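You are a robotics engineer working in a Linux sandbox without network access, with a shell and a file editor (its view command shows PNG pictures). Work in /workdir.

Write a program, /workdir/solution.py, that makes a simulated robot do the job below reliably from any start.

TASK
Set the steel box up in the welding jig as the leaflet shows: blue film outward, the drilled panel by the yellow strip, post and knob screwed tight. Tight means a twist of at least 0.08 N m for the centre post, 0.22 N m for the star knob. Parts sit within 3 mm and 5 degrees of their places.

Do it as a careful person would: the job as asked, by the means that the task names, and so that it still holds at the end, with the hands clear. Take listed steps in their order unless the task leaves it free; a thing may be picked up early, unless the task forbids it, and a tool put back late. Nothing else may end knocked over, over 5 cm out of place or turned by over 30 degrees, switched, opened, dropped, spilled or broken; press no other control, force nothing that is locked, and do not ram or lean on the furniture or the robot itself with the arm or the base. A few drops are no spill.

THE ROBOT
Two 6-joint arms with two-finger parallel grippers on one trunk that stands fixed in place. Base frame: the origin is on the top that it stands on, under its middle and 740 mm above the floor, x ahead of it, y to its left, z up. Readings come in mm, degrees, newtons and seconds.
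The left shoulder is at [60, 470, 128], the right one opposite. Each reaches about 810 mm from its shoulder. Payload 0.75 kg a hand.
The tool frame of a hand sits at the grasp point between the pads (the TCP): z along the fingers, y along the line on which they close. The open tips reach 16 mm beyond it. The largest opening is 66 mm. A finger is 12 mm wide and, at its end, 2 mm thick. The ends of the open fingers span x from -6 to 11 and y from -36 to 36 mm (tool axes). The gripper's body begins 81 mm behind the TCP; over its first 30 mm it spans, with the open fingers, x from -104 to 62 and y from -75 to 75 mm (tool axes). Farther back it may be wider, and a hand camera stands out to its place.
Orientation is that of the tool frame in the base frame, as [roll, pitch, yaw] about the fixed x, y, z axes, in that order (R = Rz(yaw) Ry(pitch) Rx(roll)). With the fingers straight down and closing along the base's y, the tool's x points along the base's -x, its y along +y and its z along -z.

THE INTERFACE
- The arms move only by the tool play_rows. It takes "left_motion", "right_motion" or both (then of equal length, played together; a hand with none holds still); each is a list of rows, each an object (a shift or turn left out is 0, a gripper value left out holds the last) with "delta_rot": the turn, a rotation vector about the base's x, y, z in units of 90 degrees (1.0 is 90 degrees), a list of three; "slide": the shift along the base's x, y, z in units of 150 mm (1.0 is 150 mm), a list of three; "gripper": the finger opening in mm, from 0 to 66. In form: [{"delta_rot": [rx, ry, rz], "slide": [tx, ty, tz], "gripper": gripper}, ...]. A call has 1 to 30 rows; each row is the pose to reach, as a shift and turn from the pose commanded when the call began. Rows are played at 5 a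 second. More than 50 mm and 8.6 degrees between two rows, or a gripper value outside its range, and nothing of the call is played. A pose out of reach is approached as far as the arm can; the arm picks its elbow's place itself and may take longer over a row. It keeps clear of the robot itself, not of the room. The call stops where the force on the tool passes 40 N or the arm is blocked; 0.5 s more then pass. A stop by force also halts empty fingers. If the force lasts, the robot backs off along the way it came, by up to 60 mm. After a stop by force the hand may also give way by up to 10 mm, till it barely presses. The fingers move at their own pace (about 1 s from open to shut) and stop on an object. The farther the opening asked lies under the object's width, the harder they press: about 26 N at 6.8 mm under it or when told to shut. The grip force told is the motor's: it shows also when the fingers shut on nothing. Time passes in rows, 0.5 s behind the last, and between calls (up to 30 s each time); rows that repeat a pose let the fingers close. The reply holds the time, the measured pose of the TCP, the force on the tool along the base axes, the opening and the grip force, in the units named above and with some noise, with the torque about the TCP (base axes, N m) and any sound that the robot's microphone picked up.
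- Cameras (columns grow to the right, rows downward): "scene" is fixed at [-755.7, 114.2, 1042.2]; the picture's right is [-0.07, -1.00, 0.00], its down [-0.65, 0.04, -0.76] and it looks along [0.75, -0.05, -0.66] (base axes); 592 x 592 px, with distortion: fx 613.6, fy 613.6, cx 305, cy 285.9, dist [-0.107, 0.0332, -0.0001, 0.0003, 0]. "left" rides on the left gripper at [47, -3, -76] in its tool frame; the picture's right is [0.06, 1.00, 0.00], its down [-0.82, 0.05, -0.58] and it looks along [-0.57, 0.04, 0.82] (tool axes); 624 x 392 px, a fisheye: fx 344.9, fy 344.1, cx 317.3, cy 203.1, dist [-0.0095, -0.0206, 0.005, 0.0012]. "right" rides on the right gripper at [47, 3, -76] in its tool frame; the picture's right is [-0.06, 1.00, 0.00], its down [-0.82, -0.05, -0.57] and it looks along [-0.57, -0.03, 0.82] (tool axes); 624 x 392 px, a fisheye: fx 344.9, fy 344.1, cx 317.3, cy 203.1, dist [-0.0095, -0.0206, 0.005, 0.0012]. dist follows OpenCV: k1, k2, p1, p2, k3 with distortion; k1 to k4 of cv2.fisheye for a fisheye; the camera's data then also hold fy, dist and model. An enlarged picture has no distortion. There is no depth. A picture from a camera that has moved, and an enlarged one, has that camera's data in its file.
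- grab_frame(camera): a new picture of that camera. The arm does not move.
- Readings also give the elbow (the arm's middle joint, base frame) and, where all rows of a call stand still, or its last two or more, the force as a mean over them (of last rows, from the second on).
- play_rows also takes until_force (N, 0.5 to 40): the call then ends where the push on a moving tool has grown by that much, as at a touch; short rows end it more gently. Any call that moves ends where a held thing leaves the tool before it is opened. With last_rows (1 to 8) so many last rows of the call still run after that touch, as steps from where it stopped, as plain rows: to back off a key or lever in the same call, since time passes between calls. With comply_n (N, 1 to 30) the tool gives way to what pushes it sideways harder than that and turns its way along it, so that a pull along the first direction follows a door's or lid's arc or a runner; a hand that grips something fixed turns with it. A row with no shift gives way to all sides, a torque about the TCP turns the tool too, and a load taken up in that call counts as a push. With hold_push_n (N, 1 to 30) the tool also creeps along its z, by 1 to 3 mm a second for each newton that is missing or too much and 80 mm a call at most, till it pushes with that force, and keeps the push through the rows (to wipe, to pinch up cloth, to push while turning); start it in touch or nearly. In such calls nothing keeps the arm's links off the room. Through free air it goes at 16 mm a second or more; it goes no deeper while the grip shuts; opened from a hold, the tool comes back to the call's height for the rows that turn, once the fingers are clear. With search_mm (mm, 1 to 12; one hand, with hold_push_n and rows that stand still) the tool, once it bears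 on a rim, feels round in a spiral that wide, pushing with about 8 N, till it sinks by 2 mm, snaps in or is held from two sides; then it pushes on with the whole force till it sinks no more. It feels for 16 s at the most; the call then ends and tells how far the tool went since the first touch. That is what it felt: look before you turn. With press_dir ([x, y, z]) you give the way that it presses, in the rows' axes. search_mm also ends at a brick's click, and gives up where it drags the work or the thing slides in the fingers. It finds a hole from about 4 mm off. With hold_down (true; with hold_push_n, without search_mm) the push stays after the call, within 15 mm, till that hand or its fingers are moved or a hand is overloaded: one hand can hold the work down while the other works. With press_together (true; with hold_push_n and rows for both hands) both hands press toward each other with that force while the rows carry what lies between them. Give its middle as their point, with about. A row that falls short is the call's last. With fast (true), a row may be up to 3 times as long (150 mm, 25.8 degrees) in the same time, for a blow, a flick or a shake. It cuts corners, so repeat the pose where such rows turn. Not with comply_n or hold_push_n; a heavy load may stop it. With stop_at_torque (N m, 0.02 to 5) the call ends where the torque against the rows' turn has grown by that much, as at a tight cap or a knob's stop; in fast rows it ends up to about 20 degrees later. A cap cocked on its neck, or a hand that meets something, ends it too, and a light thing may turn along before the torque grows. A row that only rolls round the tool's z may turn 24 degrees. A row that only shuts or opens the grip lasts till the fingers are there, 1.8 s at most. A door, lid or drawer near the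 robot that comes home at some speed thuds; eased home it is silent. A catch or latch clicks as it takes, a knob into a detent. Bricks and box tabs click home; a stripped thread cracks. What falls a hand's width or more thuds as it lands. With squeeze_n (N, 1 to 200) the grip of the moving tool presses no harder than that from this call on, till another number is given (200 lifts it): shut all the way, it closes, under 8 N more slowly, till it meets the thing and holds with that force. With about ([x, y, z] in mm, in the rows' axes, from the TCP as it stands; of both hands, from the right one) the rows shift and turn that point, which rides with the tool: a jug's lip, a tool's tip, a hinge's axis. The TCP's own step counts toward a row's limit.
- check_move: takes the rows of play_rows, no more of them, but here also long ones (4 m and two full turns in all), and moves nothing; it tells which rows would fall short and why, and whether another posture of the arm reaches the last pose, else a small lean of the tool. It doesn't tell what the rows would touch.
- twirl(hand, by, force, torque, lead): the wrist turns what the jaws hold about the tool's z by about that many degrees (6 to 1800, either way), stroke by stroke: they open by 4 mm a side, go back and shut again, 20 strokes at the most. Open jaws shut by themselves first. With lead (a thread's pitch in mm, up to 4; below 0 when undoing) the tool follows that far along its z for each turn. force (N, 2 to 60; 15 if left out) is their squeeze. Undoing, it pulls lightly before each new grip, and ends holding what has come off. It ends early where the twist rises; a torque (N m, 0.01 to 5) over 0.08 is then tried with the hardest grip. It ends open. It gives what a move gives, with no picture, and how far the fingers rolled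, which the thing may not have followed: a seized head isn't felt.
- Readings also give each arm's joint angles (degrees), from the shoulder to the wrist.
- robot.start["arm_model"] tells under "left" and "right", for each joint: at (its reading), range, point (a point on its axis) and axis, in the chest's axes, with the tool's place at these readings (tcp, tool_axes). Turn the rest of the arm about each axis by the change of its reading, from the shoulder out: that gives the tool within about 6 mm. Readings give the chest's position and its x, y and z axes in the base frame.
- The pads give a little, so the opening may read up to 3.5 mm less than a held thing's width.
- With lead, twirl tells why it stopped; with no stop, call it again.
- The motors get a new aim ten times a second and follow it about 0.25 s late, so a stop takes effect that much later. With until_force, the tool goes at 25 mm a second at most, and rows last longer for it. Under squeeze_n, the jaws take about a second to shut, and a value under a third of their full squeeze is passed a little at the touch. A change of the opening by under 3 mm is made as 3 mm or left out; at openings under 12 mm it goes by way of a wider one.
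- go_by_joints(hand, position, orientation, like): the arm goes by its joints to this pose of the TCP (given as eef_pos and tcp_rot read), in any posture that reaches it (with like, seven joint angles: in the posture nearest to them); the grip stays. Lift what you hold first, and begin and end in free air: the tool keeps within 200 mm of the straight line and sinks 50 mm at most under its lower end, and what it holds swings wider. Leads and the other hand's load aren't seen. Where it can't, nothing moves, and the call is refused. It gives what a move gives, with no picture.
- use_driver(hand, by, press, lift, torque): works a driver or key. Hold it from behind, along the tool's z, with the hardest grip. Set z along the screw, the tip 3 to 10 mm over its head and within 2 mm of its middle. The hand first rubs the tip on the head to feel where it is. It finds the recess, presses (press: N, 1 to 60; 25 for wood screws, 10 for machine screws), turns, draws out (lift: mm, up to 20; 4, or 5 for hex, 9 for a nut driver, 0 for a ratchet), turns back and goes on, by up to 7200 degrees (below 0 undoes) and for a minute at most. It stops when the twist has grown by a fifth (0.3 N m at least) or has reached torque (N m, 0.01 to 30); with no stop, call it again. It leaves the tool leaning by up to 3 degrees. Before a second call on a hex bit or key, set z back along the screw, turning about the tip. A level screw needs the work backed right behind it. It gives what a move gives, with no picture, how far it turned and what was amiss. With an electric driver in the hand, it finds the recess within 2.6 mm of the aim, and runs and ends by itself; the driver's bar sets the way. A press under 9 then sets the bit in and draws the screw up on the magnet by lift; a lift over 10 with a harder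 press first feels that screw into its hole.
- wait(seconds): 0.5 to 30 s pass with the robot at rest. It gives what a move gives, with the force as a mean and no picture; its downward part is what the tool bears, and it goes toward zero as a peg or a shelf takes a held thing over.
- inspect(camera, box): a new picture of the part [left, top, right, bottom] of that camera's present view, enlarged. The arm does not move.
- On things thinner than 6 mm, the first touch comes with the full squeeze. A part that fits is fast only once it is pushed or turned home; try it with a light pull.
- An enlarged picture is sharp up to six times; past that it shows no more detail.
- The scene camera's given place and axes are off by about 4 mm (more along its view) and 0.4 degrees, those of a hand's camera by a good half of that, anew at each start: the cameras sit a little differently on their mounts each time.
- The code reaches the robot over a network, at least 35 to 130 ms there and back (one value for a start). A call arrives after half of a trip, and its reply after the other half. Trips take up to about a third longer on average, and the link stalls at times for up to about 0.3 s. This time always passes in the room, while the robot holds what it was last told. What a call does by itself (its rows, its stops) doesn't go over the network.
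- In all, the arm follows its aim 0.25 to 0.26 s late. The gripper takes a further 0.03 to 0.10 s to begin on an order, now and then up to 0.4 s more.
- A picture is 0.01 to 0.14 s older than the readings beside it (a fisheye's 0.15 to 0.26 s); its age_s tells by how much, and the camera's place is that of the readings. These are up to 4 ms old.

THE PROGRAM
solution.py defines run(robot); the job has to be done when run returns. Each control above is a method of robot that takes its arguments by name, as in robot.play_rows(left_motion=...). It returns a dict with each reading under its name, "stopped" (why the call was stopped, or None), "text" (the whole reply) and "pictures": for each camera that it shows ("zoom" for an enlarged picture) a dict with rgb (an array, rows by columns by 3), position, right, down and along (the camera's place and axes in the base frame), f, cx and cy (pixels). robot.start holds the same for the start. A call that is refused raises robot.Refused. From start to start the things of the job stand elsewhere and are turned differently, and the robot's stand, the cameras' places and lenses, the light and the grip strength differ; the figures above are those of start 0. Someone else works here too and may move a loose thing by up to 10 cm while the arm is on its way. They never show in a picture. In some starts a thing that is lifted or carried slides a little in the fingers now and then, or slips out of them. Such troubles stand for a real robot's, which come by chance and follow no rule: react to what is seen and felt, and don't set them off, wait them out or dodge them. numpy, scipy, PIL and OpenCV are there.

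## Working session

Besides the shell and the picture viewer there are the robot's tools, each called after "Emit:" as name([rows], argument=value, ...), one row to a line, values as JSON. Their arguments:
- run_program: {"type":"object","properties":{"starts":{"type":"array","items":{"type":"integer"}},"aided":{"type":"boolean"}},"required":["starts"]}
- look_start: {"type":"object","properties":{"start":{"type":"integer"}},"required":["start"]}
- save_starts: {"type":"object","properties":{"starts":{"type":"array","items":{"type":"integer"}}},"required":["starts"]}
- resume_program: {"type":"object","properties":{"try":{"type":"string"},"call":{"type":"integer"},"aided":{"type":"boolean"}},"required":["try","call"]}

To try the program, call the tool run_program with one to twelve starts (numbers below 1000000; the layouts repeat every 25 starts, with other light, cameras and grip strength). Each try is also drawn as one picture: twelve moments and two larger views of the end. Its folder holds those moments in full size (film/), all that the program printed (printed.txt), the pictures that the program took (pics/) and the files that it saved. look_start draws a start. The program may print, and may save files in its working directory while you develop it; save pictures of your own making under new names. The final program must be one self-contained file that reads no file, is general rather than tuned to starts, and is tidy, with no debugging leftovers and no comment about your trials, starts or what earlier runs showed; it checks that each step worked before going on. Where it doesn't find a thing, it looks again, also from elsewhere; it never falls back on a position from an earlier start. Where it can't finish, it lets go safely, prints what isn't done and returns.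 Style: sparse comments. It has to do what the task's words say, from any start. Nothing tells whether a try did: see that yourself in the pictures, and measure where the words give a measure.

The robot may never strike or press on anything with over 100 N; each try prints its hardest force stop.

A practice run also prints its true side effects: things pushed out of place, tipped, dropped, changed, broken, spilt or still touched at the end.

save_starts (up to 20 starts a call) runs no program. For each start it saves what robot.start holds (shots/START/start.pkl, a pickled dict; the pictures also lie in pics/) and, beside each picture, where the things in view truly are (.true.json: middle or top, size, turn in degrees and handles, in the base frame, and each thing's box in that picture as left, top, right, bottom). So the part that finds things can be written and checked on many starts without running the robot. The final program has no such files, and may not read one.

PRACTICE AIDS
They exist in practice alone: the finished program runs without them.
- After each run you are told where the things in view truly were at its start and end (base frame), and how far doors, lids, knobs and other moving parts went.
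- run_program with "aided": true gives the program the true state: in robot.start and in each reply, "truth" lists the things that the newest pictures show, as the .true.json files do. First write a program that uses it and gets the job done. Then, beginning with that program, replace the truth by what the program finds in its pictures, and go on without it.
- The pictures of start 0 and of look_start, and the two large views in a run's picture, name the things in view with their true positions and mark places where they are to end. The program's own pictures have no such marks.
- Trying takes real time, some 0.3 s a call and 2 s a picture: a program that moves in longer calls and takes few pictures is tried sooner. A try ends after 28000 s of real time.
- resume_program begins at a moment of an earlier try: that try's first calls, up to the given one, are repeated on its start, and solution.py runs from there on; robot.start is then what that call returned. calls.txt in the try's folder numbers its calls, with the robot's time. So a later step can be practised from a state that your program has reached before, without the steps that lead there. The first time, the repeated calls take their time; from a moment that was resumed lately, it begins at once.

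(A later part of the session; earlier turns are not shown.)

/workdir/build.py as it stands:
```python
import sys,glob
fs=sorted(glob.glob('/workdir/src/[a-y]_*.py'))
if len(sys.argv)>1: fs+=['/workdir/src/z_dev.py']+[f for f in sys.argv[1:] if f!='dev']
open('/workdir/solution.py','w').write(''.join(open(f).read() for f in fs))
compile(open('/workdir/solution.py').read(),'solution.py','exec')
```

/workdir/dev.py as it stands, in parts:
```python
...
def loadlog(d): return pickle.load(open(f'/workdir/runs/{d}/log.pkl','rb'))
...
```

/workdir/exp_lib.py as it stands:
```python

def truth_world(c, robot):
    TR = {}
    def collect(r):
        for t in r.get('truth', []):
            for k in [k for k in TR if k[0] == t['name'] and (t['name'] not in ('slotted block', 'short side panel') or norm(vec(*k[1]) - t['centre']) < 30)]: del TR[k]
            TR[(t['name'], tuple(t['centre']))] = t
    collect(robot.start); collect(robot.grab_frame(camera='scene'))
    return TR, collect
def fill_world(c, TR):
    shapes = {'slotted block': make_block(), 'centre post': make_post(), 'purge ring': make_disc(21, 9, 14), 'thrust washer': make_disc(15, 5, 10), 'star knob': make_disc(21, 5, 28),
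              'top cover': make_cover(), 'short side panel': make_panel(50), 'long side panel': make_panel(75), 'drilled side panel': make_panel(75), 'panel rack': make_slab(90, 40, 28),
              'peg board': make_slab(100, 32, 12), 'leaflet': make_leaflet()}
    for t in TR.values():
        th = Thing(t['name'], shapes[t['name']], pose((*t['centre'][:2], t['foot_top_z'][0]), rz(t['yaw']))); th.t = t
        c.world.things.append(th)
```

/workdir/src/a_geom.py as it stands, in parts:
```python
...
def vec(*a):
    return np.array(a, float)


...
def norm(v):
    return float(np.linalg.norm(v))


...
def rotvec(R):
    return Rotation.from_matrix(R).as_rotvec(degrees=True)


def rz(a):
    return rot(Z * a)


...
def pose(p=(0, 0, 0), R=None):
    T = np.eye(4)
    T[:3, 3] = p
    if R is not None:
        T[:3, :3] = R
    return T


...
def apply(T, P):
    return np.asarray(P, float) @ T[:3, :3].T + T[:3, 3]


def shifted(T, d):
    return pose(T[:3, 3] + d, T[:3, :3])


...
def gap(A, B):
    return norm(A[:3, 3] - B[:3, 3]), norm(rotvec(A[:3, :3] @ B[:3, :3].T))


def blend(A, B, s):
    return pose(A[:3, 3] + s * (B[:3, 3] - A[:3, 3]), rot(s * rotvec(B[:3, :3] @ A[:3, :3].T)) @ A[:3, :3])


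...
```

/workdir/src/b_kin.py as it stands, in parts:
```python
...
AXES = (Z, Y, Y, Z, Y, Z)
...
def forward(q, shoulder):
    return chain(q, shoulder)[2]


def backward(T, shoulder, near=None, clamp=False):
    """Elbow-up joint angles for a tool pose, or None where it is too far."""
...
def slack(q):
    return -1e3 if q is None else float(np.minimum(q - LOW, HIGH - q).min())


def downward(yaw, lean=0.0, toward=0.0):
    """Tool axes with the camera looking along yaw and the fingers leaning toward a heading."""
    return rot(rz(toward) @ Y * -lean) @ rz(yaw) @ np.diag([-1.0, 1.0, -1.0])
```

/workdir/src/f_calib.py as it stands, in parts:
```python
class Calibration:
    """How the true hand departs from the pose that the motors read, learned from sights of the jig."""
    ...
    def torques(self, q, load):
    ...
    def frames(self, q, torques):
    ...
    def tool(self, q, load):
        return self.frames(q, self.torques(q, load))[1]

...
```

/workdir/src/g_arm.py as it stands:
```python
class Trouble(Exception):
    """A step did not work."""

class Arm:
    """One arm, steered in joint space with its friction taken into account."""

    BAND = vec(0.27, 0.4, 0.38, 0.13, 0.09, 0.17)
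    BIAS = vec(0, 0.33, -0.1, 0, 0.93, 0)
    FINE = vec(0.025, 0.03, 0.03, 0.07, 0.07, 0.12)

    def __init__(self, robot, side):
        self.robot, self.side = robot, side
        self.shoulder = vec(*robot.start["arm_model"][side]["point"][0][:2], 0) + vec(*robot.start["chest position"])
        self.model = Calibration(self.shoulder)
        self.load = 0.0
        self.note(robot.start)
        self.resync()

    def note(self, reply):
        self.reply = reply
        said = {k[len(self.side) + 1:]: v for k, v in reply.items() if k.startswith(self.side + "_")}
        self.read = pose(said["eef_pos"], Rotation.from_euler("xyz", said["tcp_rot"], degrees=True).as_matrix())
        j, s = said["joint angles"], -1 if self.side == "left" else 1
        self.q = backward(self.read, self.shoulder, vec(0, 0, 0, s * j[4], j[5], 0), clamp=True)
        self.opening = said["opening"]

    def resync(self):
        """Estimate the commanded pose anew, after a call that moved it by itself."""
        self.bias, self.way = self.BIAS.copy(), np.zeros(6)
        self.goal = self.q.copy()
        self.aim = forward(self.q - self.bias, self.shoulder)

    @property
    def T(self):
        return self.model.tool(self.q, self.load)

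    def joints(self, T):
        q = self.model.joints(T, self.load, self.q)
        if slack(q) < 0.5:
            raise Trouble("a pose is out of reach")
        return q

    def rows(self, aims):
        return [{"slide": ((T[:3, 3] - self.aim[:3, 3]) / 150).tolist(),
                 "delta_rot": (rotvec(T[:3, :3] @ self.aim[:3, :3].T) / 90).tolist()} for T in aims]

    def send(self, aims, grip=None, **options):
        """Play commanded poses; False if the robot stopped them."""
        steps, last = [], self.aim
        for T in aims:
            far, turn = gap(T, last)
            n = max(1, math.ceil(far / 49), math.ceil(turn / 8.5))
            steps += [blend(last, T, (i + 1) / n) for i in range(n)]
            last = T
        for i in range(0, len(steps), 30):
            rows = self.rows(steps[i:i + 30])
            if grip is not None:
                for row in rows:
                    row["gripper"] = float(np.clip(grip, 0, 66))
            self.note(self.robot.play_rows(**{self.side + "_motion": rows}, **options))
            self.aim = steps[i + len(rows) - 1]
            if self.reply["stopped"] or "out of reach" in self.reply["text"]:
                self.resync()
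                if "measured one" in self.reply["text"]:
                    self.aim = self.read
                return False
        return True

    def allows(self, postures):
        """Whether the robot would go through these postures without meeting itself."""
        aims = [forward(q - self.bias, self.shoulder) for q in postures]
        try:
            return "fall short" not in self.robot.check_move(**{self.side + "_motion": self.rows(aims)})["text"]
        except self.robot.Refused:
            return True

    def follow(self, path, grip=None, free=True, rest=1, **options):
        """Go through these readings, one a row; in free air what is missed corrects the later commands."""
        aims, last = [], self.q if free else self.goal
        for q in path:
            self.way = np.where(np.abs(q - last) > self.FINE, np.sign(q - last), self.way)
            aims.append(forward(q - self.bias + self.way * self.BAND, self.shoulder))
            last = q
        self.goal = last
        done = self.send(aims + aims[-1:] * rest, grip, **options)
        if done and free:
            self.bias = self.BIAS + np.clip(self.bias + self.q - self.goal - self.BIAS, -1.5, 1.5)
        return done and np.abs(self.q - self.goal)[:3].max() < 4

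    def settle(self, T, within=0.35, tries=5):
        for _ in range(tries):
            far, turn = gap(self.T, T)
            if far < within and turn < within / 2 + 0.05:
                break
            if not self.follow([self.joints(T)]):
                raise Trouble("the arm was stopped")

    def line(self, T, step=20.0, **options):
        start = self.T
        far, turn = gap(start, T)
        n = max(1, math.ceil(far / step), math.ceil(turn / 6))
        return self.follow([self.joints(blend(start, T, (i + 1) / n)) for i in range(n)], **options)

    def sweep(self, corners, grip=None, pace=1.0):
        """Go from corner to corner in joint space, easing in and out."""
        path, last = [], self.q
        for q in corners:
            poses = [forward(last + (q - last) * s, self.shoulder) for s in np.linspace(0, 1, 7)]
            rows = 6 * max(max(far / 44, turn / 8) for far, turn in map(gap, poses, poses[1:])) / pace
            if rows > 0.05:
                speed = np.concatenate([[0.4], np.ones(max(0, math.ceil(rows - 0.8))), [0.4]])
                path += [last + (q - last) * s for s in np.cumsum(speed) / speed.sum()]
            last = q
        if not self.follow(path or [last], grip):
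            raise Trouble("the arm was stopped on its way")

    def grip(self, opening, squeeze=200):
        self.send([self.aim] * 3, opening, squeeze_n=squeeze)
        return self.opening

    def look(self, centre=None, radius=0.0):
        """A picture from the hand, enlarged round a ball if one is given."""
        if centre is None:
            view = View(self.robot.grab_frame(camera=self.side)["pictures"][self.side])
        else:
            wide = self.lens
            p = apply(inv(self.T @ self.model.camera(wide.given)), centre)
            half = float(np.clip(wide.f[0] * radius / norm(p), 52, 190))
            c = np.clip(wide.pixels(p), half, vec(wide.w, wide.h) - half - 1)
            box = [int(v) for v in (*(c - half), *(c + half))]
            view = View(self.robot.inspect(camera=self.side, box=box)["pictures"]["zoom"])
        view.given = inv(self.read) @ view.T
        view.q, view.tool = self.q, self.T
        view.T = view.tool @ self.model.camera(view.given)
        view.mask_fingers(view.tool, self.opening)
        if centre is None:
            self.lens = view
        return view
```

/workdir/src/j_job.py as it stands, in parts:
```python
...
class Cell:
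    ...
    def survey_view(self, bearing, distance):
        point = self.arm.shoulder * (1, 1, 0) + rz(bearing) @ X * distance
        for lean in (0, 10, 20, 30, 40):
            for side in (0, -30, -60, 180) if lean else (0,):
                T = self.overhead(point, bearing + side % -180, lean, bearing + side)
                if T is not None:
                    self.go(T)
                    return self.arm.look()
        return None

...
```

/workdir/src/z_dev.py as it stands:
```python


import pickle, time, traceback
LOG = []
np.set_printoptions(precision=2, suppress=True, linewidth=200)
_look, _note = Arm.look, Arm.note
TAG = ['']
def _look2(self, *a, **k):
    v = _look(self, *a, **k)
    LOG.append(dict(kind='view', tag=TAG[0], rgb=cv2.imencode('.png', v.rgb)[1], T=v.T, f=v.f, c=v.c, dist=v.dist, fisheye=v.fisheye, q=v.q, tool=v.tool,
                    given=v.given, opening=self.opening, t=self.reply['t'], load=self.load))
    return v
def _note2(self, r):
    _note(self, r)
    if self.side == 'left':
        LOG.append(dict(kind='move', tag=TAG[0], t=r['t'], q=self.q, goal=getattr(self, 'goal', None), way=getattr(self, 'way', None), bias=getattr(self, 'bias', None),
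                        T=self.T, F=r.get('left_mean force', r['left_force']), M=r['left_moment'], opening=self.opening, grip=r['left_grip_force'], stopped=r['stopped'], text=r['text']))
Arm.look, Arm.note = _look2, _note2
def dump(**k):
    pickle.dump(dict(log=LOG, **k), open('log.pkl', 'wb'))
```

```bash
cd /workdir && python3 - <<'E'
s=open('src/g_arm.py').read()
a=s.index('class Arm:'); b=s.index('    def grip(')
s=s[:a]+'''class Arm:
    """One arm, steered in joint space with its droop and friction taken into account."""

    DROOP = vec(0, 0.165, 0.16, 0.85, 0.55, 0)
    BAND = vec(0.22, 0.15, 0.3, 0.06, 0.06, 0)
    SCATTER = vec(0.09, 0.09, 0.13, 0.07, 0.09, 0.1)

    def __init__(self, robot, side):
        self.robot, self.side = robot, side
        self.shoulder = vec(*robot.start["arm_model"][side]["point"][0][:2], 0) + vec(*robot.start["chest position"])
        self.model = Calibration(self.shoulder)
        self.load = 0.0
        self.note(robot.start)
        self.guess_aim()

    def note(self, reply):
        self.reply = reply
        said = {k[len(self.side) + 1:]: v for k, v in reply.items() if k.startswith(self.side + "_")}
        self.read = pose(said["eef_pos"], Rotation.from_euler("xyz", said["tcp_rot"], degrees=True).as_matrix())
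        self.angles, self.opening = said["joint angles"], said["opening"]
        turn = self.angles[4] * (-1 if self.side == "left" else 1)
        self.q = backward(self.read, self.shoulder, vec(0, 0, 0, turn), clamp=True)

    def guess_aim(self):
        """Estimate the commanded pose, after a call that moved it by itself."""
        self.bias, self.way, self.goal = vec(0, 0, 0, 0, 0, 0.3), np.zeros(6), self.q
        self.aim, self.sure = self.command(self.q, 0), False

    def fix_aim(self):
        """In free air, give the robot a commanded pose that is known exactly."""
        if not self.sure:
            self.guess_aim()
            try:
                self.note(self.robot.go_by_joints(
                    hand=self.side, position=self.aim[:3, 3].tolist(), like=self.angles,
                    orientation=Rotation.from_matrix(self.aim[:3, :3]).as_euler("xyz", degrees=True).tolist()))
                self.sure = not self.reply["stopped"]
            except self.robot.Refused:
                pass

    @property
    def T(self):
        return self.model.tool(self.q, self.load)

    def joints(self, T):
        q = self.model.joints(T, self.load, self.q)
        if slack(q) < -1.5:
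            raise Trouble("a pose is out of reach")
        return q

    def command(self, q, way):
        band = self.BAND + vec(0, 0.06, 0, 0, 0, 0) * abs(self.model.torques(q, self.load))
        return forward(q - self.DROOP * self.model.torques(q, 4 * self.load) - self.bias + way * band, self.shoulder)

    def rows(self, aims):
        return [{"slide": ((T[:3, 3] - self.aim[:3, 3]) / 150).tolist(),
                 "delta_rot": (rotvec(T[:3, :3] @ self.aim[:3, :3].T) / 90).tolist()} for T in aims]

    def send(self, aims, grip=None, **options):
        """Play commanded poses; False if the robot stopped them."""
        steps, last = [], self.aim
        for T in aims:
            far, turn = gap(T, last)
            n = max(1, math.ceil(far / 49), math.ceil(turn / 8.5))
            steps += [blend(last, T, (i + 1) / n) for i in range(n)]
            last = T
        for i in range(0, len(steps), 30):
            rows = self.rows(steps[i:i + 30])
            if grip is not None:
                for row in rows:
                    row["gripper"] = float(np.clip(grip, 0, 66))
            self.note(self.robot.play_rows(**{self.side + "_motion": rows}, **options))
            self.aim = steps[i + len(rows) - 1]
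            if self.reply["stopped"] or "out of reach" in self.reply["text"]:
                self.guess_aim()
                if "measured one" in self.reply["text"]:
                    self.aim = self.read
                return False
        return True

    def allows(self, postures):
        """Whether the robot would go through these postures without meeting itself."""
        rows = self.rows([self.command(q, 0) for q in postures])
        try:
            return "fall short" not in self.robot.check_move(**{self.side + "_motion": rows})["text"]
        except self.robot.Refused:
            return True

    def follow(self, path, grip=None, learn=0.7, exact=False, **options):
        """Go through these readings, one a row; a share of what is missed corrects the later commands."""
        aims, last, start = [], self.q if learn else self.goal, self.q
        for q in path:
            self.way = np.where(np.abs(q - last) > 0.02, np.sign(q - last), self.way)
            aims.append(self.command(q, self.way))
            last = q
        # The robot passes over very small changes of the command; a slight roll makes it take them up.
        aims += [aims[-1] @ pose(R=rz(0.7)), aims[-1]] if exact else aims[-1:]
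        self.goal = last
        if not self.send(aims, grip, **options):
            return False
        moved = (np.abs(last - start) > 0.02) & ((np.arange(6) < 5) | exact)
        self.bias = np.clip(self.bias + learn * moved * (self.q - last), -2, 2)
        return np.abs(self.q - last)[:3].max() < 4

    def settle(self, T, point=Z * 0, within=(0.4, 0.4, 1.5, 0.8, 0.8, 0.6), tries=7):
        """Bring a point of the tool to its place within so many mm and degrees, moving as few joints as will do."""
        scale = 1 / np.array(within)
        for left in range(tries, -1, -1):
            now = self.T
            p = apply(now, point)
            miss = scale * np.concatenate([apply(T, point) - p, rotvec(T[:3, :3] @ now[:3, :3].T)])
            if max(norm(miss[:2]), np.abs(miss).max()) < 1 + 0.1 * (tries - left) or not left:
                return np.abs(miss).max() < 2.5
            if np.abs(miss).max() > 12:
                q = self.joints(T)
            else:
                joints = self.model.frames(self.q, np.zeros(6))[0]
                axes = np.array([R @ axis for (_, R), axis in zip(joints, AXES)])
                J = scale[:, None] * np.hstack([np.radians(np.cross(axes, p - [j[0] for j in joints])), axes]).T
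                options = []
                for k in range(1, 64):
                    used = J * (k >> np.arange(6) & 1)
                    step = np.linalg.solve(used.T @ used + np.eye(6), used.T @ miss)
                    options.append((norm(miss - J @ step) ** 2 + norm(used * self.SCATTER) ** 2, k, step))
                step = min(options)[2]
                self.way = self.way * (np.abs(step) > 0.02) + self.way * (np.abs(step) <= 0.02) * 0.5
                q = self.q + step
            if not self.follow([q], learn=0.6, exact=True):
                raise Trouble("the arm was stopped")

    def line(self, T, step=12.0, **options):
        start = self.T
        far, turn = gap(start, T)
        n = max(1, math.ceil(far / step), math.ceil(turn / 6))
        return self.follow([self.joints(blend(start, T, (i + 1) / n)) for i in range(n)], **options)

    def sweep(self, corners, grip=None, pace=1.0):
        """Go from corner to corner in joint space, easing in and out."""
        path, last = [], self.q
        for q in corners:
            poses = [forward(last + (q - last) * s, self.shoulder) for s in np.linspace(0, 1, 7)]
            rows = 6 * max(max(far / 44, turn / 8) for far, turn in map(gap, poses, poses[1:])) / pace
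            if rows > 0.05:
                speed = np.concatenate([[0.4], np.ones(max(0, math.ceil(rows - 0.8))), [0.4]])
                path += [last + (q - last) * s for s in np.cumsum(speed) / speed.sum()]
            last = q
        if not self.follow(path or [last], grip, learn=0.3):
            raise Trouble("the arm was stopped on its way")

'''+s[b:]
open('src/g_arm.py','w').write(s)
E
cat > exp3.py <<'E'

def run(robot):
    arm = Arm(robot, 'left'); D = []; rng = np.random.default_rng(2)
    try:
        arm.fix_aim()
        for k in range(12):
            az = rng.uniform(-60, -20); lean = (0, 0, 25, 40)[k % 4]
            T = pose(vec(290, 300, 170) + rng.uniform(-50, 50, 3) * (1, 1, .2), downward(az + rng.uniform(-140, 140) * (lean < 30), lean, az))
            arm.sweep([arm.joints(T)]); out = [(arm.T - T)[:3, 3]]
            T = shifted(T, -Z * 20); arm.line(T); out.append((arm.T - T)[:3, 3]); n = len(LOG)
            arm.settle(T); out.append((arm.T - T)[:3, 3]); n1 = len(LOG) - n
            T = shifted(T, -Z * 8); arm.line(pose(T[:3, 3], arm.T[:3, :3]), 3); out.append((arm.T - T)[:3, 3]); n = len(LOG)
            arm.settle(T); out.append((arm.T - T)[:3, 3]); n2 = len(LOG) - n
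            for d in (3, 3, 5, 5):
                T = shifted(T, -Z * d); arm.line(pose(T[:3, 3], arm.T[:3, :3]), 1.5, learn=0); out.append((arm.T - T)[:3, 3])
            D.append(np.array(out) @ rz(az)); print(n1, n2, end=' | ')
        print(); print(np.sqrt(np.mean(np.square(D), 0)).T); print(np.abs(D).max(0).T)
    except Exception: traceback.print_exc(file=__import__('sys').stdout)
    dump(D=D)
E
python3 build.py exp3.py
```

```text
(no output)
```

Emit:
run_program(starts=[10])

```text
start 10: the program ran to its end; ended at 230 s after 158 calls; force stops 0; side effects: none; picture: runs/015_start10/film.png
truly, at the start (base frame, mm): slotted block middle [90.0, 65.0, 14.0], turned 49.0 degrees; drilled side panel middle [439.0, 519.0, 45.0], turned -48.0 degrees; slotted block middle [201.0, 1.0, 14.0], turned 142.0 degrees; short side panel middle [404.0, 488.0, 45.0], turned -48.0 degrees; slotted block middle [272.0, 41.0, 14.0], turned -33.0 degrees; long side panel middle [473.0, 549.0, 45.0], turned -48.0 degrees; slotted block middle [69.0, 210.0, 14.0], turned 13.0 degrees; short side panel middle [370.0, 458.0, 45.0], turned -48.0 degrees; purge ring middle [706.0, 315.0, 7.0], turned 18.0 degrees; top cover middle [144.0, -175.0, 15.0], turned 5.0 degrees; thrust washer middle [521.0, 610.0, 5.0], turned 76.0 degrees; centre post middle [626.0, 411.0, 70.0], turned -151.0 degrees; star knob middle [472.0, 338.0, 24.0], turned -165.0 degrees; panel rack middle [421.0, 504.0, 14.0], turned -138.0 degrees; peg board middle [560.0, 374.0, 12.0], turned -151.0 degrees
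truly, at the end (base frame, mm): slotted block middle [90.0, 65.0, 14.0], turned 49.0 degrees; drilled side panel middle [439.0, 519.0, 45.0], turned -48.0 degrees; slotted block middle [201.0, 1.0, 14.0], turned 142.0 degrees; short side panel middle [404.0, 488.0, 45.0], turned -48.0 degrees; slotted block middle [272.0, 41.0, 14.0], turned -33.0 degrees; long side panel middle [473.0, 549.0, 45.0], turned -48.0 degrees; slotted block middle [69.0, 210.0, 14.0], turned 13.0 degrees; short side panel middle [370.0, 458.0, 45.0], turned -48.0 degrees; purge ring middle [706.0, 315.0, 7.0], turned 18.0 degrees; top cover middle [144.0, -175.0, 15.0], turned 5.0 degrees; thrust washer middle [521.0, 610.0, 5.0], turned 76.0 degrees; centre post middle [626.0, 411.0, 70.0], turned -151.0 degrees; star knob middle [472.0, 338.0, 24.0], turned -165.0 degrees; panel rack middle [421.0, 504.0, 14.0], turned -138.0 degrees; peg board middle [560.0, 374.0, 12.0], turned -151.0 degrees; leaflet middle [503.0, 24.0, 133.0], turned -131.0 degrees
3 2 | 1 1 | 2 2 | 4 3 | 3 2 | 3 4 | 5 4 | 6 3 | 5 0 | 3 1 | 3 7 | 3 3 | 
[[1.72 0.88 0.25 1.11 0.24 1.22 1.09 0.93 1.26]
 [1.34 1.22 0.24 0.97 0.3  0.55 0.98 0.97 1.22]
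 [1.64 0.93 0.42 1.46 0.51 1.15 0.96 1.17 1.1 ]]
[[3.2  2.45 0.53 2.56 0.43 2.04 1.89 1.84 2.42]
 [3.3  2.81 0.38 2.29 0.68 1.14 1.81 1.96 2.43]
 [3.04 2.16 0.69 2.51 0.84 1.87 1.91 2.22 2.13]]
```

```bash
cd /workdir && python3 - <<'E'
s=open('src/g_arm.py').read()
a=s.index('    def settle('); b=s.index('    def line(')
s=s[:a]+'''    def miss(self, T, point):
        now = self.T
        return np.concatenate([apply(T, point) - apply(now, point), rotvec(T[:3, :3] @ now[:3, :3].T)])

    def nudge(self, T, point, within, rows=1, free=True):
        """A small step toward a pose that stirs as few joints as will do, since each that moves adds scatter."""
        joints, now = self.model.frames(self.q, np.zeros(6))
        axes = np.array([R @ axis for (_, R), axis in zip(joints, AXES)])
        J = np.hstack([np.radians(np.cross(axes, apply(now, point) - [p for p, _ in joints])), axes]).T
        J, miss = J / vec(*within)[:, None], self.miss(T, point) / within
        options = []
        for k in range(1, 64):
            used = J * (k >> np.arange(6) & 1)
            step = np.linalg.solve(used.T @ used + 0.2 * np.eye(6), used.T @ miss)
            options.append((norm(miss - J @ step) ** 2 + norm(used * self.SCATTER) ** 2, k, step))
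        step = min(options)[2]
        if free:
            self.bias[3:] = np.clip(self.bias + self.q - self.goal, -2, 2)[3:]
        self.way[:3] = 0
        self.goal = self.q
        return self.follow([self.q + step * (i + 1) / rows for i in range(rows)], learn=0.6 * free, exact=rows == 1)

    def settle(self, T, point=0 * Z, within=(0.4, 0.4, 1.2, 0.8, 0.8, 0.6), tries=7):
        """Bring a point of the tool to its place within so many mm and degrees."""
        for k in range(tries):
            miss = np.abs(self.miss(T, point) / within)
            if max(norm(miss[:2]), miss.max()) < 1 + 0.1 * k:
                break
            if not (self.line(T) if gap(self.T, T)[0] > 8 else self.nudge(T, point, within)):
                raise Trouble("the arm was stopped")

'''+s[b:]
s=s.replace("SCATTER = vec(0.09, 0.09, 0.13, 0.07, 0.09, 0.1)","SCATTER = vec(0.14, 0.16, 0.2, 0.07, 0.09, 0.1)")
open('src/g_arm.py','w').write(s)
s=open('exp3.py').read()
s=s.replace("arm.line(pose(T[:3, 3], arm.T[:3, :3]), 1.5, learn=0);","arm.nudge(T, 0*Z, (.3, .3, 1, 1.5, 1.5, .8), 2);").replace("(3, 3, 5, 5)","(3, 3, 4, 4)")
open('exp3.py','w').write(s)
E
python3 build.py exp3.py
```

```text
(no output)
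```

Emit:
run_program(starts=[10])

```text
start 10: the program ran to its end; ended at 307 s after 227 calls; force stops 0; side effects: none; picture: runs/016_start10/film.png
truly, at the start (base frame, mm): slotted block middle [90.0, 65.0, 14.0], turned 49.0 degrees; drilled side panel middle [439.0, 519.0, 45.0], turned -48.0 degrees; slotted block middle [201.0, 1.0, 14.0], turned 142.0 degrees; short side panel middle [404.0, 488.0, 45.0], turned -48.0 degrees; slotted block middle [272.0, 41.0, 14.0], turned -33.0 degrees; long side panel middle [473.0, 549.0, 45.0], turned -48.0 degrees; slotted block middle [69.0, 210.0, 14.0], turned 13.0 degrees; short side panel middle [370.0, 458.0, 45.0], turned -48.0 degrees; purge ring middle [706.0, 315.0, 7.0], turned 18.0 degrees; top cover middle [144.0, -175.0, 15.0], turned 5.0 degrees; thrust washer middle [521.0, 610.0, 5.0], turned 76.0 degrees; centre post middle [626.0, 411.0, 70.0], turned -151.0 degrees; star knob middle [472.0, 338.0, 24.0], turned -165.0 degrees; panel rack middle [421.0, 504.0, 14.0], turned -138.0 degrees; peg board middle [560.0, 374.0, 12.0], turned -151.0 degrees
truly, at the end (base frame, mm): slotted block middle [90.0, 65.0, 14.0], turned 49.0 degrees; drilled side panel middle [439.0, 519.0, 45.0], turned -48.0 degrees; slotted block middle [201.0, 1.0, 14.0], turned 142.0 degrees; short side panel middle [404.0, 488.0, 45.0], turned -48.0 degrees; slotted block middle [272.0, 41.0, 14.0], turned -33.0 degrees; long side panel middle [473.0, 549.0, 45.0], turned -48.0 degrees; slotted block middle [69.0, 210.0, 14.0], turned 13.0 degrees; short side panel middle [370.0, 458.0, 45.0], turned -48.0 degrees; purge ring middle [706.0, 315.0, 7.0], turned 18.0 degrees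; top cover middle [144.0, -175.0, 15.0], turned 5.0 degrees; thrust washer middle [521.0, 610.0, 5.0], turned 76.0 degrees; centre post middle [626.0, 411.0, 70.0], turned -151.0 degrees; star knob middle [472.0, 338.0, 24.0], turned -165.0 degrees; panel rack middle [421.0, 504.0, 14.0], turned -138.0 degrees; peg board middle [560.0, 374.0, 12.0], turned -151.0 degrees; leaflet middle [503.0, 24.0, 133.0], turned -131.0 degrees
7 6 | 7 7 | 4 7 | 7 6 | 7 7 | 7 3 | 4 7 | 4 6 | 2 7 | 6 7 | 7 7 | 3 7 | 
[[1.24 0.78 0.64 0.91 1.13 0.97 0.55 0.79 0.82]
 [1.12 0.68 0.49 0.85 0.39 0.72 1.08 0.95 0.86]
 [1.97 0.88 0.78 1.07 0.54 0.91 1.03 0.79 0.89]]
[[1.91 1.73 1.27 1.61 2.01 1.69 1.05 1.97 1.96]
 [3.04 1.39 1.41 1.62 0.78 1.56 2.58 1.58 1.8 ]
 [3.82 1.68 1.51 2.63 1.23 1.54 1.99 1.84 1.74]]
```

```bash
cd /workdir && python3 - <<'E'
s=open('src/g_arm.py').read()
s=s.replace('''        self.bias = np.clip(self.bias + learn * moved * (self.q - last), -2, 2)
''','''        learned = learn * moved * np.clip(self.q - last, -1, 1)
        self.bias, self.goal = np.clip(self.bias + learned, -2, 2), last + learned
''')
open('src/g_arm.py','w').write(s)
s=open('src/z_dev.py').read()
s=s.replace("Arm.look, Arm.note = _look2, _note2","""_send = Arm.send
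def _send2(self, *a, **k):
    r = _send(self, *a, **k)
    if self.side == 'left' and LOG[-1]['kind'] == 'move': LOG[-1]['aim'] = self.aim; LOG[-1]['rows'] = len(a[0])
    return r
Arm.look, Arm.note, Arm.send = _look2, _note2, _send2""")
open('src/z_dev.py','w').write(s)
E
python3 build.py exp3.py
```

```text
(no output)
```

Emit:
run_program(starts=[10])

```text
start 10: the program ran to its end; ended at 246 s after 178 calls; force stops 0; side effects: none; picture: runs/017_start10/film.png
truly, at the start (base frame, mm): slotted block middle [90.0, 65.0, 14.0], turned 49.0 degrees; drilled side panel middle [439.0, 519.0, 45.0], turned -48.0 degrees; slotted block middle [201.0, 1.0, 14.0], turned 142.0 degrees; short side panel middle [404.0, 488.0, 45.0], turned -48.0 degrees; slotted block middle [272.0, 41.0, 14.0], turned -33.0 degrees; long side panel middle [473.0, 549.0, 45.0], turned -48.0 degrees; slotted block middle [69.0, 210.0, 14.0], turned 13.0 degrees; short side panel middle [370.0, 458.0, 45.0], turned -48.0 degrees; purge ring middle [706.0, 315.0, 7.0], turned 18.0 degrees; top cover middle [144.0, -175.0, 15.0], turned 5.0 degrees; thrust washer middle [521.0, 610.0, 5.0], turned 76.0 degrees; centre post middle [626.0, 411.0, 70.0], turned -151.0 degrees; star knob middle [472.0, 338.0, 24.0], turned -165.0 degrees; panel rack middle [421.0, 504.0, 14.0], turned -138.0 degrees; peg board middle [560.0, 374.0, 12.0], turned -151.0 degrees
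truly, at the end (base frame, mm): slotted block middle [90.0, 65.0, 14.0], turned 49.0 degrees; drilled side panel middle [439.0, 519.0, 45.0], turned -48.0 degrees; slotted block middle [201.0, 1.0, 14.0], turned 142.0 degrees; short side panel middle [404.0, 488.0, 45.0], turned -48.0 degrees; slotted block middle [272.0, 41.0, 14.0], turned -33.0 degrees; long side panel middle [473.0, 549.0, 45.0], turned -48.0 degrees; slotted block middle [69.0, 210.0, 14.0], turned 13.0 degrees; short side panel middle [370.0, 458.0, 45.0], turned -48.0 degrees; purge ring middle [706.0, 315.0, 7.0], turned 18.0 degrees; top cover middle [144.0, -175.0, 15.0], turned 5.0 degrees; thrust washer middle [521.0, 610.0, 5.0], turned 76.0 degrees; centre post middle [626.0, 411.0, 70.0], turned -151.0 degrees; star knob middle [472.0, 338.0, 24.0], turned -165.0 degrees; panel rack middle [421.0, 504.0, 14.0], turned -138.0 degrees; peg board middle [560.0, 374.0, 12.0], turned -151.0 degrees; leaflet middle [503.0, 24.0, 133.0], turned -131.0 degrees
1 4 | 7 7 | 0 1 | 3 5 | 6 1 | 7 7 | 2 7 | 6 3 | 1 0 | 2 1 | 7 1 | 7 7 | 
[[1.15 0.75 0.56 0.69 0.32 0.54 0.26 0.55 0.67]
 [1.31 0.73 0.56 0.86 0.57 0.81 0.46 0.63 0.51]
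 [2.21 1.24 0.66 0.8  0.54 0.81 0.85 0.68 0.94]]
[[3.26 1.08 1.63 1.63 0.55 1.32 0.52 1.56 1.44]
 [3.3  1.78 1.11 1.64 1.29 1.49 0.79 1.19 0.93]
 [4.43 1.89 0.91 1.48 0.83 1.83 1.62 1.51 1.85]]
```

```bash
cd /workdir && cat > t7.py <<'E'
from dev import *
m=[e for e in loadlog('017_start10')['log'] if e['kind']=='move' and 'aim' in e]
sh=vec(60,470,128); c=[backward(e['aim'],sh) for e in m]
for i in range(1,34): print(m[i]['rows'],'dcmd',c[i]-c[i-1],'dq',m[i]['q']-m[i-1]['q'],'q-c',m[i]['q']-c[i])
E
python3 t7.py
```

```text
3 dcmd [-0.19  1.6   3.17 -0.02 -4.16  0.  ] dq [-0.38  0.57  3.46 -0.04 -4.34 -0.38] q-c [0.72 0.03 0.1  0.09 0.15 0.69]
3 dcmd [ 0.3   0.12 -0.3  -0.35 -0.    0.  ] dq [-0.06  0.27  0.06 -0.26 -0.08 -0.39] q-c [0.36 0.18 0.46 0.18 0.07 0.31]
4 dcmd [-0.07  0.49  1.44  0.03 -1.61 -0.39] dq [-0.08  0.32  1.16 -0.02 -1.39 -0.27] q-c [0.35 0.01 0.18 0.13 0.3  0.42]
3 dcmd [-0.08 -0.35 -0.27  0.24 -0.28  0.44] dq [-0.06  0.02  0.06  0.31 -0.53  0.34] q-c [0.37 0.39 0.52 0.2  0.04 0.32]
3 dcmd [-0.06  0.02  0.06 -0.23  0.28  0.  ] dq [-0.2  -0.    0.   -0.5   0.31 -0.13] q-c [ 0.23  0.36  0.45 -0.07  0.07  0.19]
3 dcmd [-0.2  -0.    0.    0.76 -0.27 -0.  ] dq [-0.16  0.07 -0.04  0.69 -0.2  -0.09] q-c [ 0.27  0.43  0.41 -0.15  0.15  0.1 ]
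3 dcmd [-0.16  0.07 -0.04  0.17  0.22 -0.23] dq [-0.21  0.    0.02  0.43 -0.04  0.04] q-c [ 0.22  0.36  0.47  0.11 -0.11  0.37]
3 dcmd [-0.21  0.87  0.02  0.    0.13 -0.52] dq [-0.13  0.65 -0.02  0.03  0.2  -0.64] q-c [ 0.3   0.14  0.43  0.14 -0.05  0.25]
3 dcmd [-0.13  0.64 -0.01  0.17  0.   -0.13] dq [0.01 0.39 0.01 0.01 0.01 0.01] q-c [ 0.44 -0.1   0.46 -0.02 -0.04  0.39]
3 dcmd [ 0.01  0.99  0.02  0.14  0.   -0.13] dq [-0.16  1.11  0.02  0.31 -0.14 -0.36] q-c [ 0.26  0.02  0.46  0.14 -0.19  0.15]
3 dcmd [-0.16  0.85  0.02  0.    0.    0.  ] dq [-0.15  0.89 -0.01  0.01 -0.05 -0.15] q-c [ 0.28  0.06  0.43  0.16 -0.25  0.  ]
7 dcmd [-13.15   2.99 -12.49  -1.06   6.23 -47.3 ] dq [-12.61   2.95 -11.21  -1.38   5.94 -46.39] q-c [ 0.81  0.02  1.71 -0.16 -0.54  0.91]
3 dcmd [-0.05  1.03  3.27  0.23 -3.97 -0.  ] dq [-0.18  1.1   1.94  0.07 -3.31 -0.19] q-c [ 0.68  0.09  0.39 -0.32  0.12  0.73]
3 dcmd [ 0.22 -0.35 -0.32  0.32 -0.21 -0.56] dq [-0.09  0.06  0.14  0.74 -0.37 -1.11] q-c [ 0.37  0.5   0.84  0.1  -0.04  0.18]
3 dcmd [-0.09  0.06  0.14 -0.39  0.    0.35] dq [-0.04  0.02 -0.11 -0.32  0.36  0.76] q-c [0.43 0.46 0.6  0.17 0.32 0.59]
3 dcmd [-0.04  0.02 -0.11  0.21 -0.24 -0.4 ] dq [ 0.02 -0.04  0.04 -0.07 -0.54 -0.36] q-c [ 0.48  0.4   0.75 -0.11  0.03  0.63]
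3 dcmd [ 0.02 -0.04  0.04  0.13  0.34  0.  ] dq [-0.24  0.05 -0.03  0.35  0.37 -0.34] q-c [0.23 0.48 0.68 0.1  0.05 0.29]
3 dcmd [-0.24  0.05 -0.03  0.15 -0.22 -0.  ] dq [-0.3  -0.06  0.    0.18 -0.04 -0.15] q-c [0.16 0.38 0.71 0.14 0.23 0.14]
3 dcmd [-0.3  -0.06  0.    0.41  0.   -0.31] dq [-0.08  0.07 -0.09  0.33 -0.04 -0.18] q-c [0.38 0.51 0.62 0.06 0.19 0.27]
3 dcmd [-0.08  0.07 -0.09  0.21  0.23 -0.25] dq [-0.13  0.01 -0.03  0.14  0.06 -0.18] q-c [ 0.33  0.45  0.68 -0.01  0.02  0.35]
4 dcmd [ 0.28  0.78  1.45 -0.02 -1.73  0.19] dq [-0.04  0.52  0.77  0.09 -1.56 -0.09] q-c [ 0.01  0.18 -0.    0.1   0.2   0.07]
3 dcmd [-0.29  0.25 -0.42  0.24  0.69 -0.26] dq [-0.05  0.31  0.    0.03  0.36 -0.06] q-c [ 0.26  0.24  0.42 -0.11 -0.14  0.27]
3 dcmd [-0.05 -0.33  0.    0.28  0.21 -0.27] dq [-0.03 -0.03  0.05  0.1   0.15 -0.06] q-c [ 0.27  0.54  0.47 -0.28 -0.2   0.48]
3 dcmd [-0.03 -0.03  0.05  0.23  0.   -0.26] dq [-0.    0.06 -0.05  0.52  0.07 -0.37] q-c [ 0.3   0.63  0.37  0.01 -0.12  0.37]
3 dcmd [-0.    0.06 -0.05 -0.4   0.    0.  ] dq [ 0.06 -0.08  0.08 -0.51  0.16  0.03] q-c [ 0.36  0.48  0.5  -0.1   0.03  0.39]
3 dcmd [ 0.06 -0.08  0.08  0.26 -0.4   0.14] dq [-0.05  0.09 -0.07  0.37 -0.44  0.03] q-c [ 0.25  0.66  0.35  0.   -0.01  0.28]
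3 dcmd [-0.05  0.09 -0.07 -0.27  0.39  0.  ] dq [-0.16 -0.03  0.01 -0.04  0.38 -0.24] q-c [ 0.14  0.54  0.43  0.24 -0.01  0.04]
3 dcmd [ 0.91 -0.03  0.01 -1.17 -0.27  1.22] dq [ 0.49  0.   -0.02 -0.98 -0.06  1.3 ] q-c [-0.28  0.57  0.4   0.42  0.2   0.12]
3 dcmd [-0.37  0.89 -0.02  0.5   0.   -0.47] dq [ 0.02  0.5  -0.01  0.02 -0.04 -0.39] q-c [ 0.1   0.18  0.4  -0.06  0.16  0.2 ]
3 dcmd [ 0.02  0.58 -0.01  0.33  0.   -0.1 ] dq [-0.02  0.3   0.04  0.39 -0.08 -0.05] q-c [ 0.07 -0.1   0.45 -0.01  0.07  0.25]
3 dcmd [-0.02  0.92  0.04 -0.    0.24 -0.09] dq [ 0.05  1.03  0.09  0.09  0.09 -0.39] q-c [ 0.13  0.01  0.5   0.08 -0.08 -0.04]
3 dcmd [ 0.05  0.69  0.1  -0.31 -0.24  0.31] dq [-0.04  0.67 -0.11 -0.3   0.17  0.07] q-c [ 0.04 -0.02  0.3   0.09  0.33 -0.27]
12 dcmd [  3.6  -26.9   16.44   2.72 -18.08  74.64] dq [  3.56 -26.22  16.03   2.49 -17.69  74.9 ] q-c [-0.    0.66 -0.11 -0.14  0.72 -0.02]
```

```bash
cd /workdir && cat > exp4.py <<'E'

def run(robot):
    arm = Arm(robot, 'left'); D = []
    def gbj(T):
        arm.note(robot.go_by_joints(hand='left', position=T[:3, 3].tolist(), orientation=Rotation.from_matrix(T[:3, :3]).as_euler('xyz', degrees=True).tolist(), like=arm.angles)); arm.aim = T
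    try:
        T = pose((300, 300, 170), downward(-40)); gbj(T); c0 = backward(T, arm.shoulder)
        for mode in 'ADJ':
            for i in range(26):
                c = c0 + (vec(0, 0, 0, 1, 1, 0) * .2 * (-1) ** i if i < 12 else vec(0, 0, 0, 1, 1, 0) * .05 * (i - 16))
                P = forward(c, arm.shoulder); t = arm.reply['t']
                if mode == 'J': gbj(P)
                else: arm.send({'A': [P, P @ pose(R=rz(.7)), P], 'D': [P, P @ pose(R=rz(1.4)), P, P]}[mode])
                D.append((mode, c - c0, arm.q - c0, arm.reply['t'] - t, (arm.read - T)[:3, 3] @ rz(c0[0])))
    except Exception: traceback.print_exc(file=__import__('sys').stdout)
    dump(D=D)
E
python3 build.py exp4.py
```

```text
(no output)
```

Emit:
run_program(starts=[10])

```text
start 10: the program ran to its end; ended at 93 s after 79 calls; force stops 0; side effects: none; picture: runs/018_start10/film.png
truly, at the start (base frame, mm): slotted block middle [90.0, 65.0, 14.0], turned 49.0 degrees; drilled side panel middle [439.0, 519.0, 45.0], turned -48.0 degrees; slotted block middle [201.0, 1.0, 14.0], turned 142.0 degrees; short side panel middle [404.0, 488.0, 45.0], turned -48.0 degrees; slotted block middle [272.0, 41.0, 14.0], turned -33.0 degrees; long side panel middle [473.0, 549.0, 45.0], turned -48.0 degrees; slotted block middle [69.0, 210.0, 14.0], turned 13.0 degrees; short side panel middle [370.0, 458.0, 45.0], turned -48.0 degrees; purge ring middle [706.0, 315.0, 7.0], turned 18.0 degrees; top cover middle [144.0, -175.0, 15.0], turned 5.0 degrees; thrust washer middle [521.0, 610.0, 5.0], turned 76.0 degrees; centre post middle [626.0, 411.0, 70.0], turned -151.0 degrees; star knob middle [472.0, 338.0, 24.0], turned -165.0 degrees; panel rack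 middle [421.0, 504.0, 14.0], turned -138.0 degrees; peg board middle [560.0, 374.0, 12.0], turned -151.0 degrees
truly, at the end (base frame, mm): slotted block middle [90.0, 65.0, 14.0], turned 49.0 degrees; drilled side panel middle [439.0, 519.0, 45.0], turned -48.0 degrees; slotted block middle [201.0, 1.0, 14.0], turned 142.0 degrees; short side panel middle [404.0, 488.0, 45.0], turned -48.0 degrees; slotted block middle [272.0, 41.0, 14.0], turned -33.0 degrees; long side panel middle [473.0, 549.0, 45.0], turned -48.0 degrees; slotted block middle [69.0, 210.0, 14.0], turned 13.0 degrees; short side panel middle [370.0, 458.0, 45.0], turned -48.0 degrees; purge ring middle [706.0, 315.0, 7.0], turned 18.0 degrees; top cover middle [144.0, -175.0, 15.0], turned 5.0 degrees; thrust washer middle [521.0, 610.0, 5.0], turned 76.0 degrees; centre post middle [626.0, 411.0, 70.0], turned -151.0 degrees; star knob middle [472.0, 338.0, 24.0], turned -165.0 degrees; panel rack middle [421.0, 504.0, 14.0], turned -138.0 degrees; peg board middle [560.0, 374.0, 12.0], turned -151.0 degrees; leaflet middle [503.0, 24.0, 133.0], turned -131.0 degrees
```

```bash
cd /workdir && cat > t7.py <<'E'
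from dev import *
A=loadlog('018_start10')['D']
for m in 'ADJ':
    D=[d for d in A if d[0]==m]; print(m,round(D[5][3],1))
    for n,f in (('c ',lambda d:d[1][3]),('q3',lambda d:d[2][3]),('q4',lambda d:d[2][4]),('q5',lambda d:d[2][5]),('x ',lambda d:d[4][0]),('y ',lambda d:d[4][1])): print(n,' '.join('%4.0f'%(100*f(d)) for d in D))
E
python3 t7.py
```

```text
A 1.2
c    20  -20   20  -20   20  -20   20  -20   20  -20   20  -20  -20  -15  -10   -5    0    5   10   15   20   25   30   35   40   45
q3    7  -26   28    6   18   -3   32   -4   30   10    2  -23  -23  -23  -23    8    9    9    9    9   11   42   41   41   45   45
q4   29   -0    3   -3    8    0   33  -27   10   11   34  -18  -18  -18  -18   -6    3    3    3    5   29   36   26   26   54   54
q5   37   38   34   32   36   40   35   21   25   16   52   31   31   31   31   28   28   38   36   36   39   24   25   23   46   46
x  -195  -67 -211 -136 -251 -186 -279  -87 -238 -224 -282 -122 -122 -122 -122 -152 -216 -216 -210 -210 -263 -260 -260 -254 -323 -323
y   120   26  194   88  165   89  170   36  163   74   70   -1   -1   -1   -1   76   80   80   72   72   95  159  159  151  127  127
D 1.4
c    20  -20   20  -20   20  -20   20  -20   20  -20   20  -20  -20  -15  -10   -5    0    5   10   15   20   25   30   35   40   45
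q3   20   -4   12  -13   31  -13   31  -25   32  -12   41  -13  -12  -13  -12   -4  -12   20   19   21   20   52   53   24   34   34
q4   12  -29   33  -14   22  -18   18  -35   14   -8   17  -14    9    1   -1  -21   -3   14    5   24   13   29   29   50   49   51
q5   38   13   44   60   19   35   21   33   49   32   17   28   17    6   23   19   36   29   40   40   28   21   43   23   29   28
x  -216  -58 -260  -80 -206  -99 -213  -17 -206 -101 -195  -98 -162 -106 -109  -56 -120 -173 -123 -215 -167 -234 -240 -282 -277 -272
y    80   -4   73   -8  136  -33   94  -98  136  -47  120  -69  -65  -75  -89  -76  -73   37   35   44   29  141  149   70   98   90
J 0.8
c    20  -20   20  -20   20  -20   20  -20   20  -20   20  -20  -20  -15  -10   -5    0    5   10   15   20   25   30   35   40   45
q3   34    7    9  -13   19  -11  -12   -3   21   -1    9    7    7    7    7    7    9    9    9    9    9    9    9    9   34   34
q4   51  -14    4   -3   -3   17    7  -19   17   12   11  -24  -26  -26  -28  -28   -8   -8   -8   -8  -10  -10  -10  -12   49   49
q5   29    8    6    8    1   10   11    5   14   10    1    4    4    2    2    2    7    7    7    7    7    8    8    8   14   14
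x  -263  -39  -98 -126 -137 -173 -137  -57 -204 -194 -194  -72  -72  -80  -80  -80 -175 -175 -189 -189 -189 -203 -203 -217 -381 -381
y    95   21   17  -64   38  -49  -48  -40   64   -3   -3   -2   -2   -8   -8   -8   23   23   25   25   25   28   28   30  123  123
```

```bash
cd /workdir && python3 - <<'E'
s=open('src/g_arm.py').read()
a=s.index('    def follow('); b=s.index('    def miss(')
s=s[:a]+'''    def follow(self, path, grip=None, learn=0.0, exact=False, rest=1, **options):
        """Go through these readings, one a row; a share of what is missed corrects the later commands."""
        aims, last, start = [], self.goal, self.goal
        for q in path:
            self.way = np.where(np.abs(q - last) > 0.02, np.sign(q - last), self.way)
            aims.append(self.command(q, self.way))
            last = q
        # The robot passes over very small changes of the command; a slight roll makes it take them up.
        aims += [aims[-1] @ pose(R=rz(1.2))] * exact + aims[-1:] * rest
        self.goal = last
        if not self.send(aims, grip, **options):
            return False
        moved = (np.abs(last - start) > 0.02) | (np.arange(6) > 2)
        self.bias = np.clip(self.bias + learn * moved * (self.q - last), -self.LEEWAY, self.LEEWAY)
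        return np.abs(self.q - last)[:3].max() < 4

'''+s[b:]
a=s.index('        options = []\n'); b=s.index('    def settle(')
s=s[:a]+'''        options = []
        for k in range(56, 64):
            stirred = k >> np.arange(6) & 1
            used = J * stirred
            step = np.linalg.solve(used.T @ used + 0.2 * np.eye(6), used.T @ miss)
            options.append((norm(miss - J @ step) ** 2 + norm(used * self.SCATTER) ** 2, k, step, stirred))
        step, stirred = min(options)[2:]
        self.way = np.sign(step)
        self.goal = np.where(stirred, self.q, np.clip(self.goal, self.q - 0.1, self.q + 0.1))
        path = [self.goal + step * (i + 1) / rows for i in range(rows)]
        return self.follow(path, learn=0.5 * free, exact=rows == 1)

'''+s[b:]
s=s.replace('''    SCATTER = vec(0.14, 0.16, 0.2, 0.07, 0.09, 0.1)
''','''    SCATTER = vec(0.14, 0.16, 0.2, 0.1, 0.1, 0.1)
    LEEWAY = vec(0.15, 1, 1, 1.5, 1.5, 0.6)
''')
s=s.replace('''        n = max(1, math.ceil(far / step), math.ceil(turn / 6))
        return''','''        n = max(1, math.ceil(far / step), math.ceil(turn / 6))
        self.goal = self.q
        return''')
s=s.replace('''        if not self.follow(path or [last], grip, learn=0.3):''','''        self.goal, self.bias = self.q, self.bias * 0.7
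        if not self.follow(path or [last], grip, rest=2):''')
s=s.replace("self.bias, self.way, self.goal = vec(0, 0, 0, 0, 0, 0.3), np.zeros(6), self.q","self.bias, self.way, self.goal = np.zeros(6), np.zeros(6), self.q")
open('src/g_arm.py','w').write(s)
s=open('src/j_job.py').read()
s=s.replace('''        arm.look()
        arm.sweep([arm.joints(raised''','''        arm.fix_aim()
        arm.look()
        arm.sweep([arm.joints(raised''')
open('src/j_job.py','w').write(s)
s=open('src/i_world.py').read()
open('src/i_world.py','w').write(s)
E
python3 build.py exp3.py
```

```text
(no output)
```

Emit:
run_program(starts=[10])

```text
start 10: the program ran to its end; ended at 202 s after 141 calls; force stops 0; side effects: none; picture: runs/019_start10/film.png
truly, at the start (base frame, mm): slotted block middle [90.0, 65.0, 14.0], turned 49.0 degrees; drilled side panel middle [439.0, 519.0, 45.0], turned -48.0 degrees; slotted block middle [201.0, 1.0, 14.0], turned 142.0 degrees; short side panel middle [404.0, 488.0, 45.0], turned -48.0 degrees; slotted block middle [272.0, 41.0, 14.0], turned -33.0 degrees; long side panel middle [473.0, 549.0, 45.0], turned -48.0 degrees; slotted block middle [69.0, 210.0, 14.0], turned 13.0 degrees; short side panel middle [370.0, 458.0, 45.0], turned -48.0 degrees; purge ring middle [706.0, 315.0, 7.0], turned 18.0 degrees; top cover middle [144.0, -175.0, 15.0], turned 5.0 degrees; thrust washer middle [521.0, 610.0, 5.0], turned 76.0 degrees; centre post middle [626.0, 411.0, 70.0], turned -151.0 degrees; star knob middle [472.0, 338.0, 24.0], turned -165.0 degrees; panel rack middle [421.0, 504.0, 14.0], turned -138.0 degrees; peg board middle [560.0, 374.0, 12.0], turned -151.0 degrees
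truly, at the end (base frame, mm): slotted block middle [90.0, 65.0, 14.0], turned 49.0 degrees; drilled side panel middle [439.0, 519.0, 45.0], turned -48.0 degrees; slotted block middle [201.0, 1.0, 14.0], turned 142.0 degrees; short side panel middle [404.0, 488.0, 45.0], turned -48.0 degrees; slotted block middle [272.0, 41.0, 14.0], turned -33.0 degrees; long side panel middle [473.0, 549.0, 45.0], turned -48.0 degrees; slotted block middle [69.0, 210.0, 14.0], turned 13.0 degrees; short side panel middle [370.0, 458.0, 45.0], turned -48.0 degrees; purge ring middle [706.0, 315.0, 7.0], turned 18.0 degrees; top cover middle [144.0, -175.0, 15.0], turned 5.0 degrees; thrust washer middle [521.0, 610.0, 5.0], turned 76.0 degrees; centre post middle [626.0, 411.0, 70.0], turned -151.0 degrees; star knob middle [472.0, 338.0, 24.0], turned -165.0 degrees; panel rack middle [421.0, 504.0, 14.0], turned -138.0 degrees; peg board middle [560.0, 374.0, 12.0], turned -151.0 degrees; leaflet middle [503.0, 24.0, 133.0], turned -131.0 degrees
2 1 | 2 2 | 7 2 | 1 3 | 2 2 | 3 3 | 3 2 | 1 1 | 4 0 | 3 0 | 3 0 | 2 7 | 
[[0.99 0.89 0.3  0.9  0.34 0.41 0.37 0.48 0.54]
 [1.2  0.94 0.25 0.5  0.64 0.6  0.58 0.53 0.56]
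 [0.63 1.08 0.41 0.69 0.55 0.6  0.82 0.98 0.82]]
[[1.93 1.97 0.47 2.06 0.83 0.93 0.74 1.17 1.23]
 [3.07 2.06 0.54 0.88 2.06 1.22 1.34 1.24 1.33]
 [1.23 2.39 0.76 1.13 1.01 1.26 1.56 1.93 1.69]]
```

```bash
cd /workdir && python3 build.py exp_lib.py exp1.py
```

```text
(no output)
```

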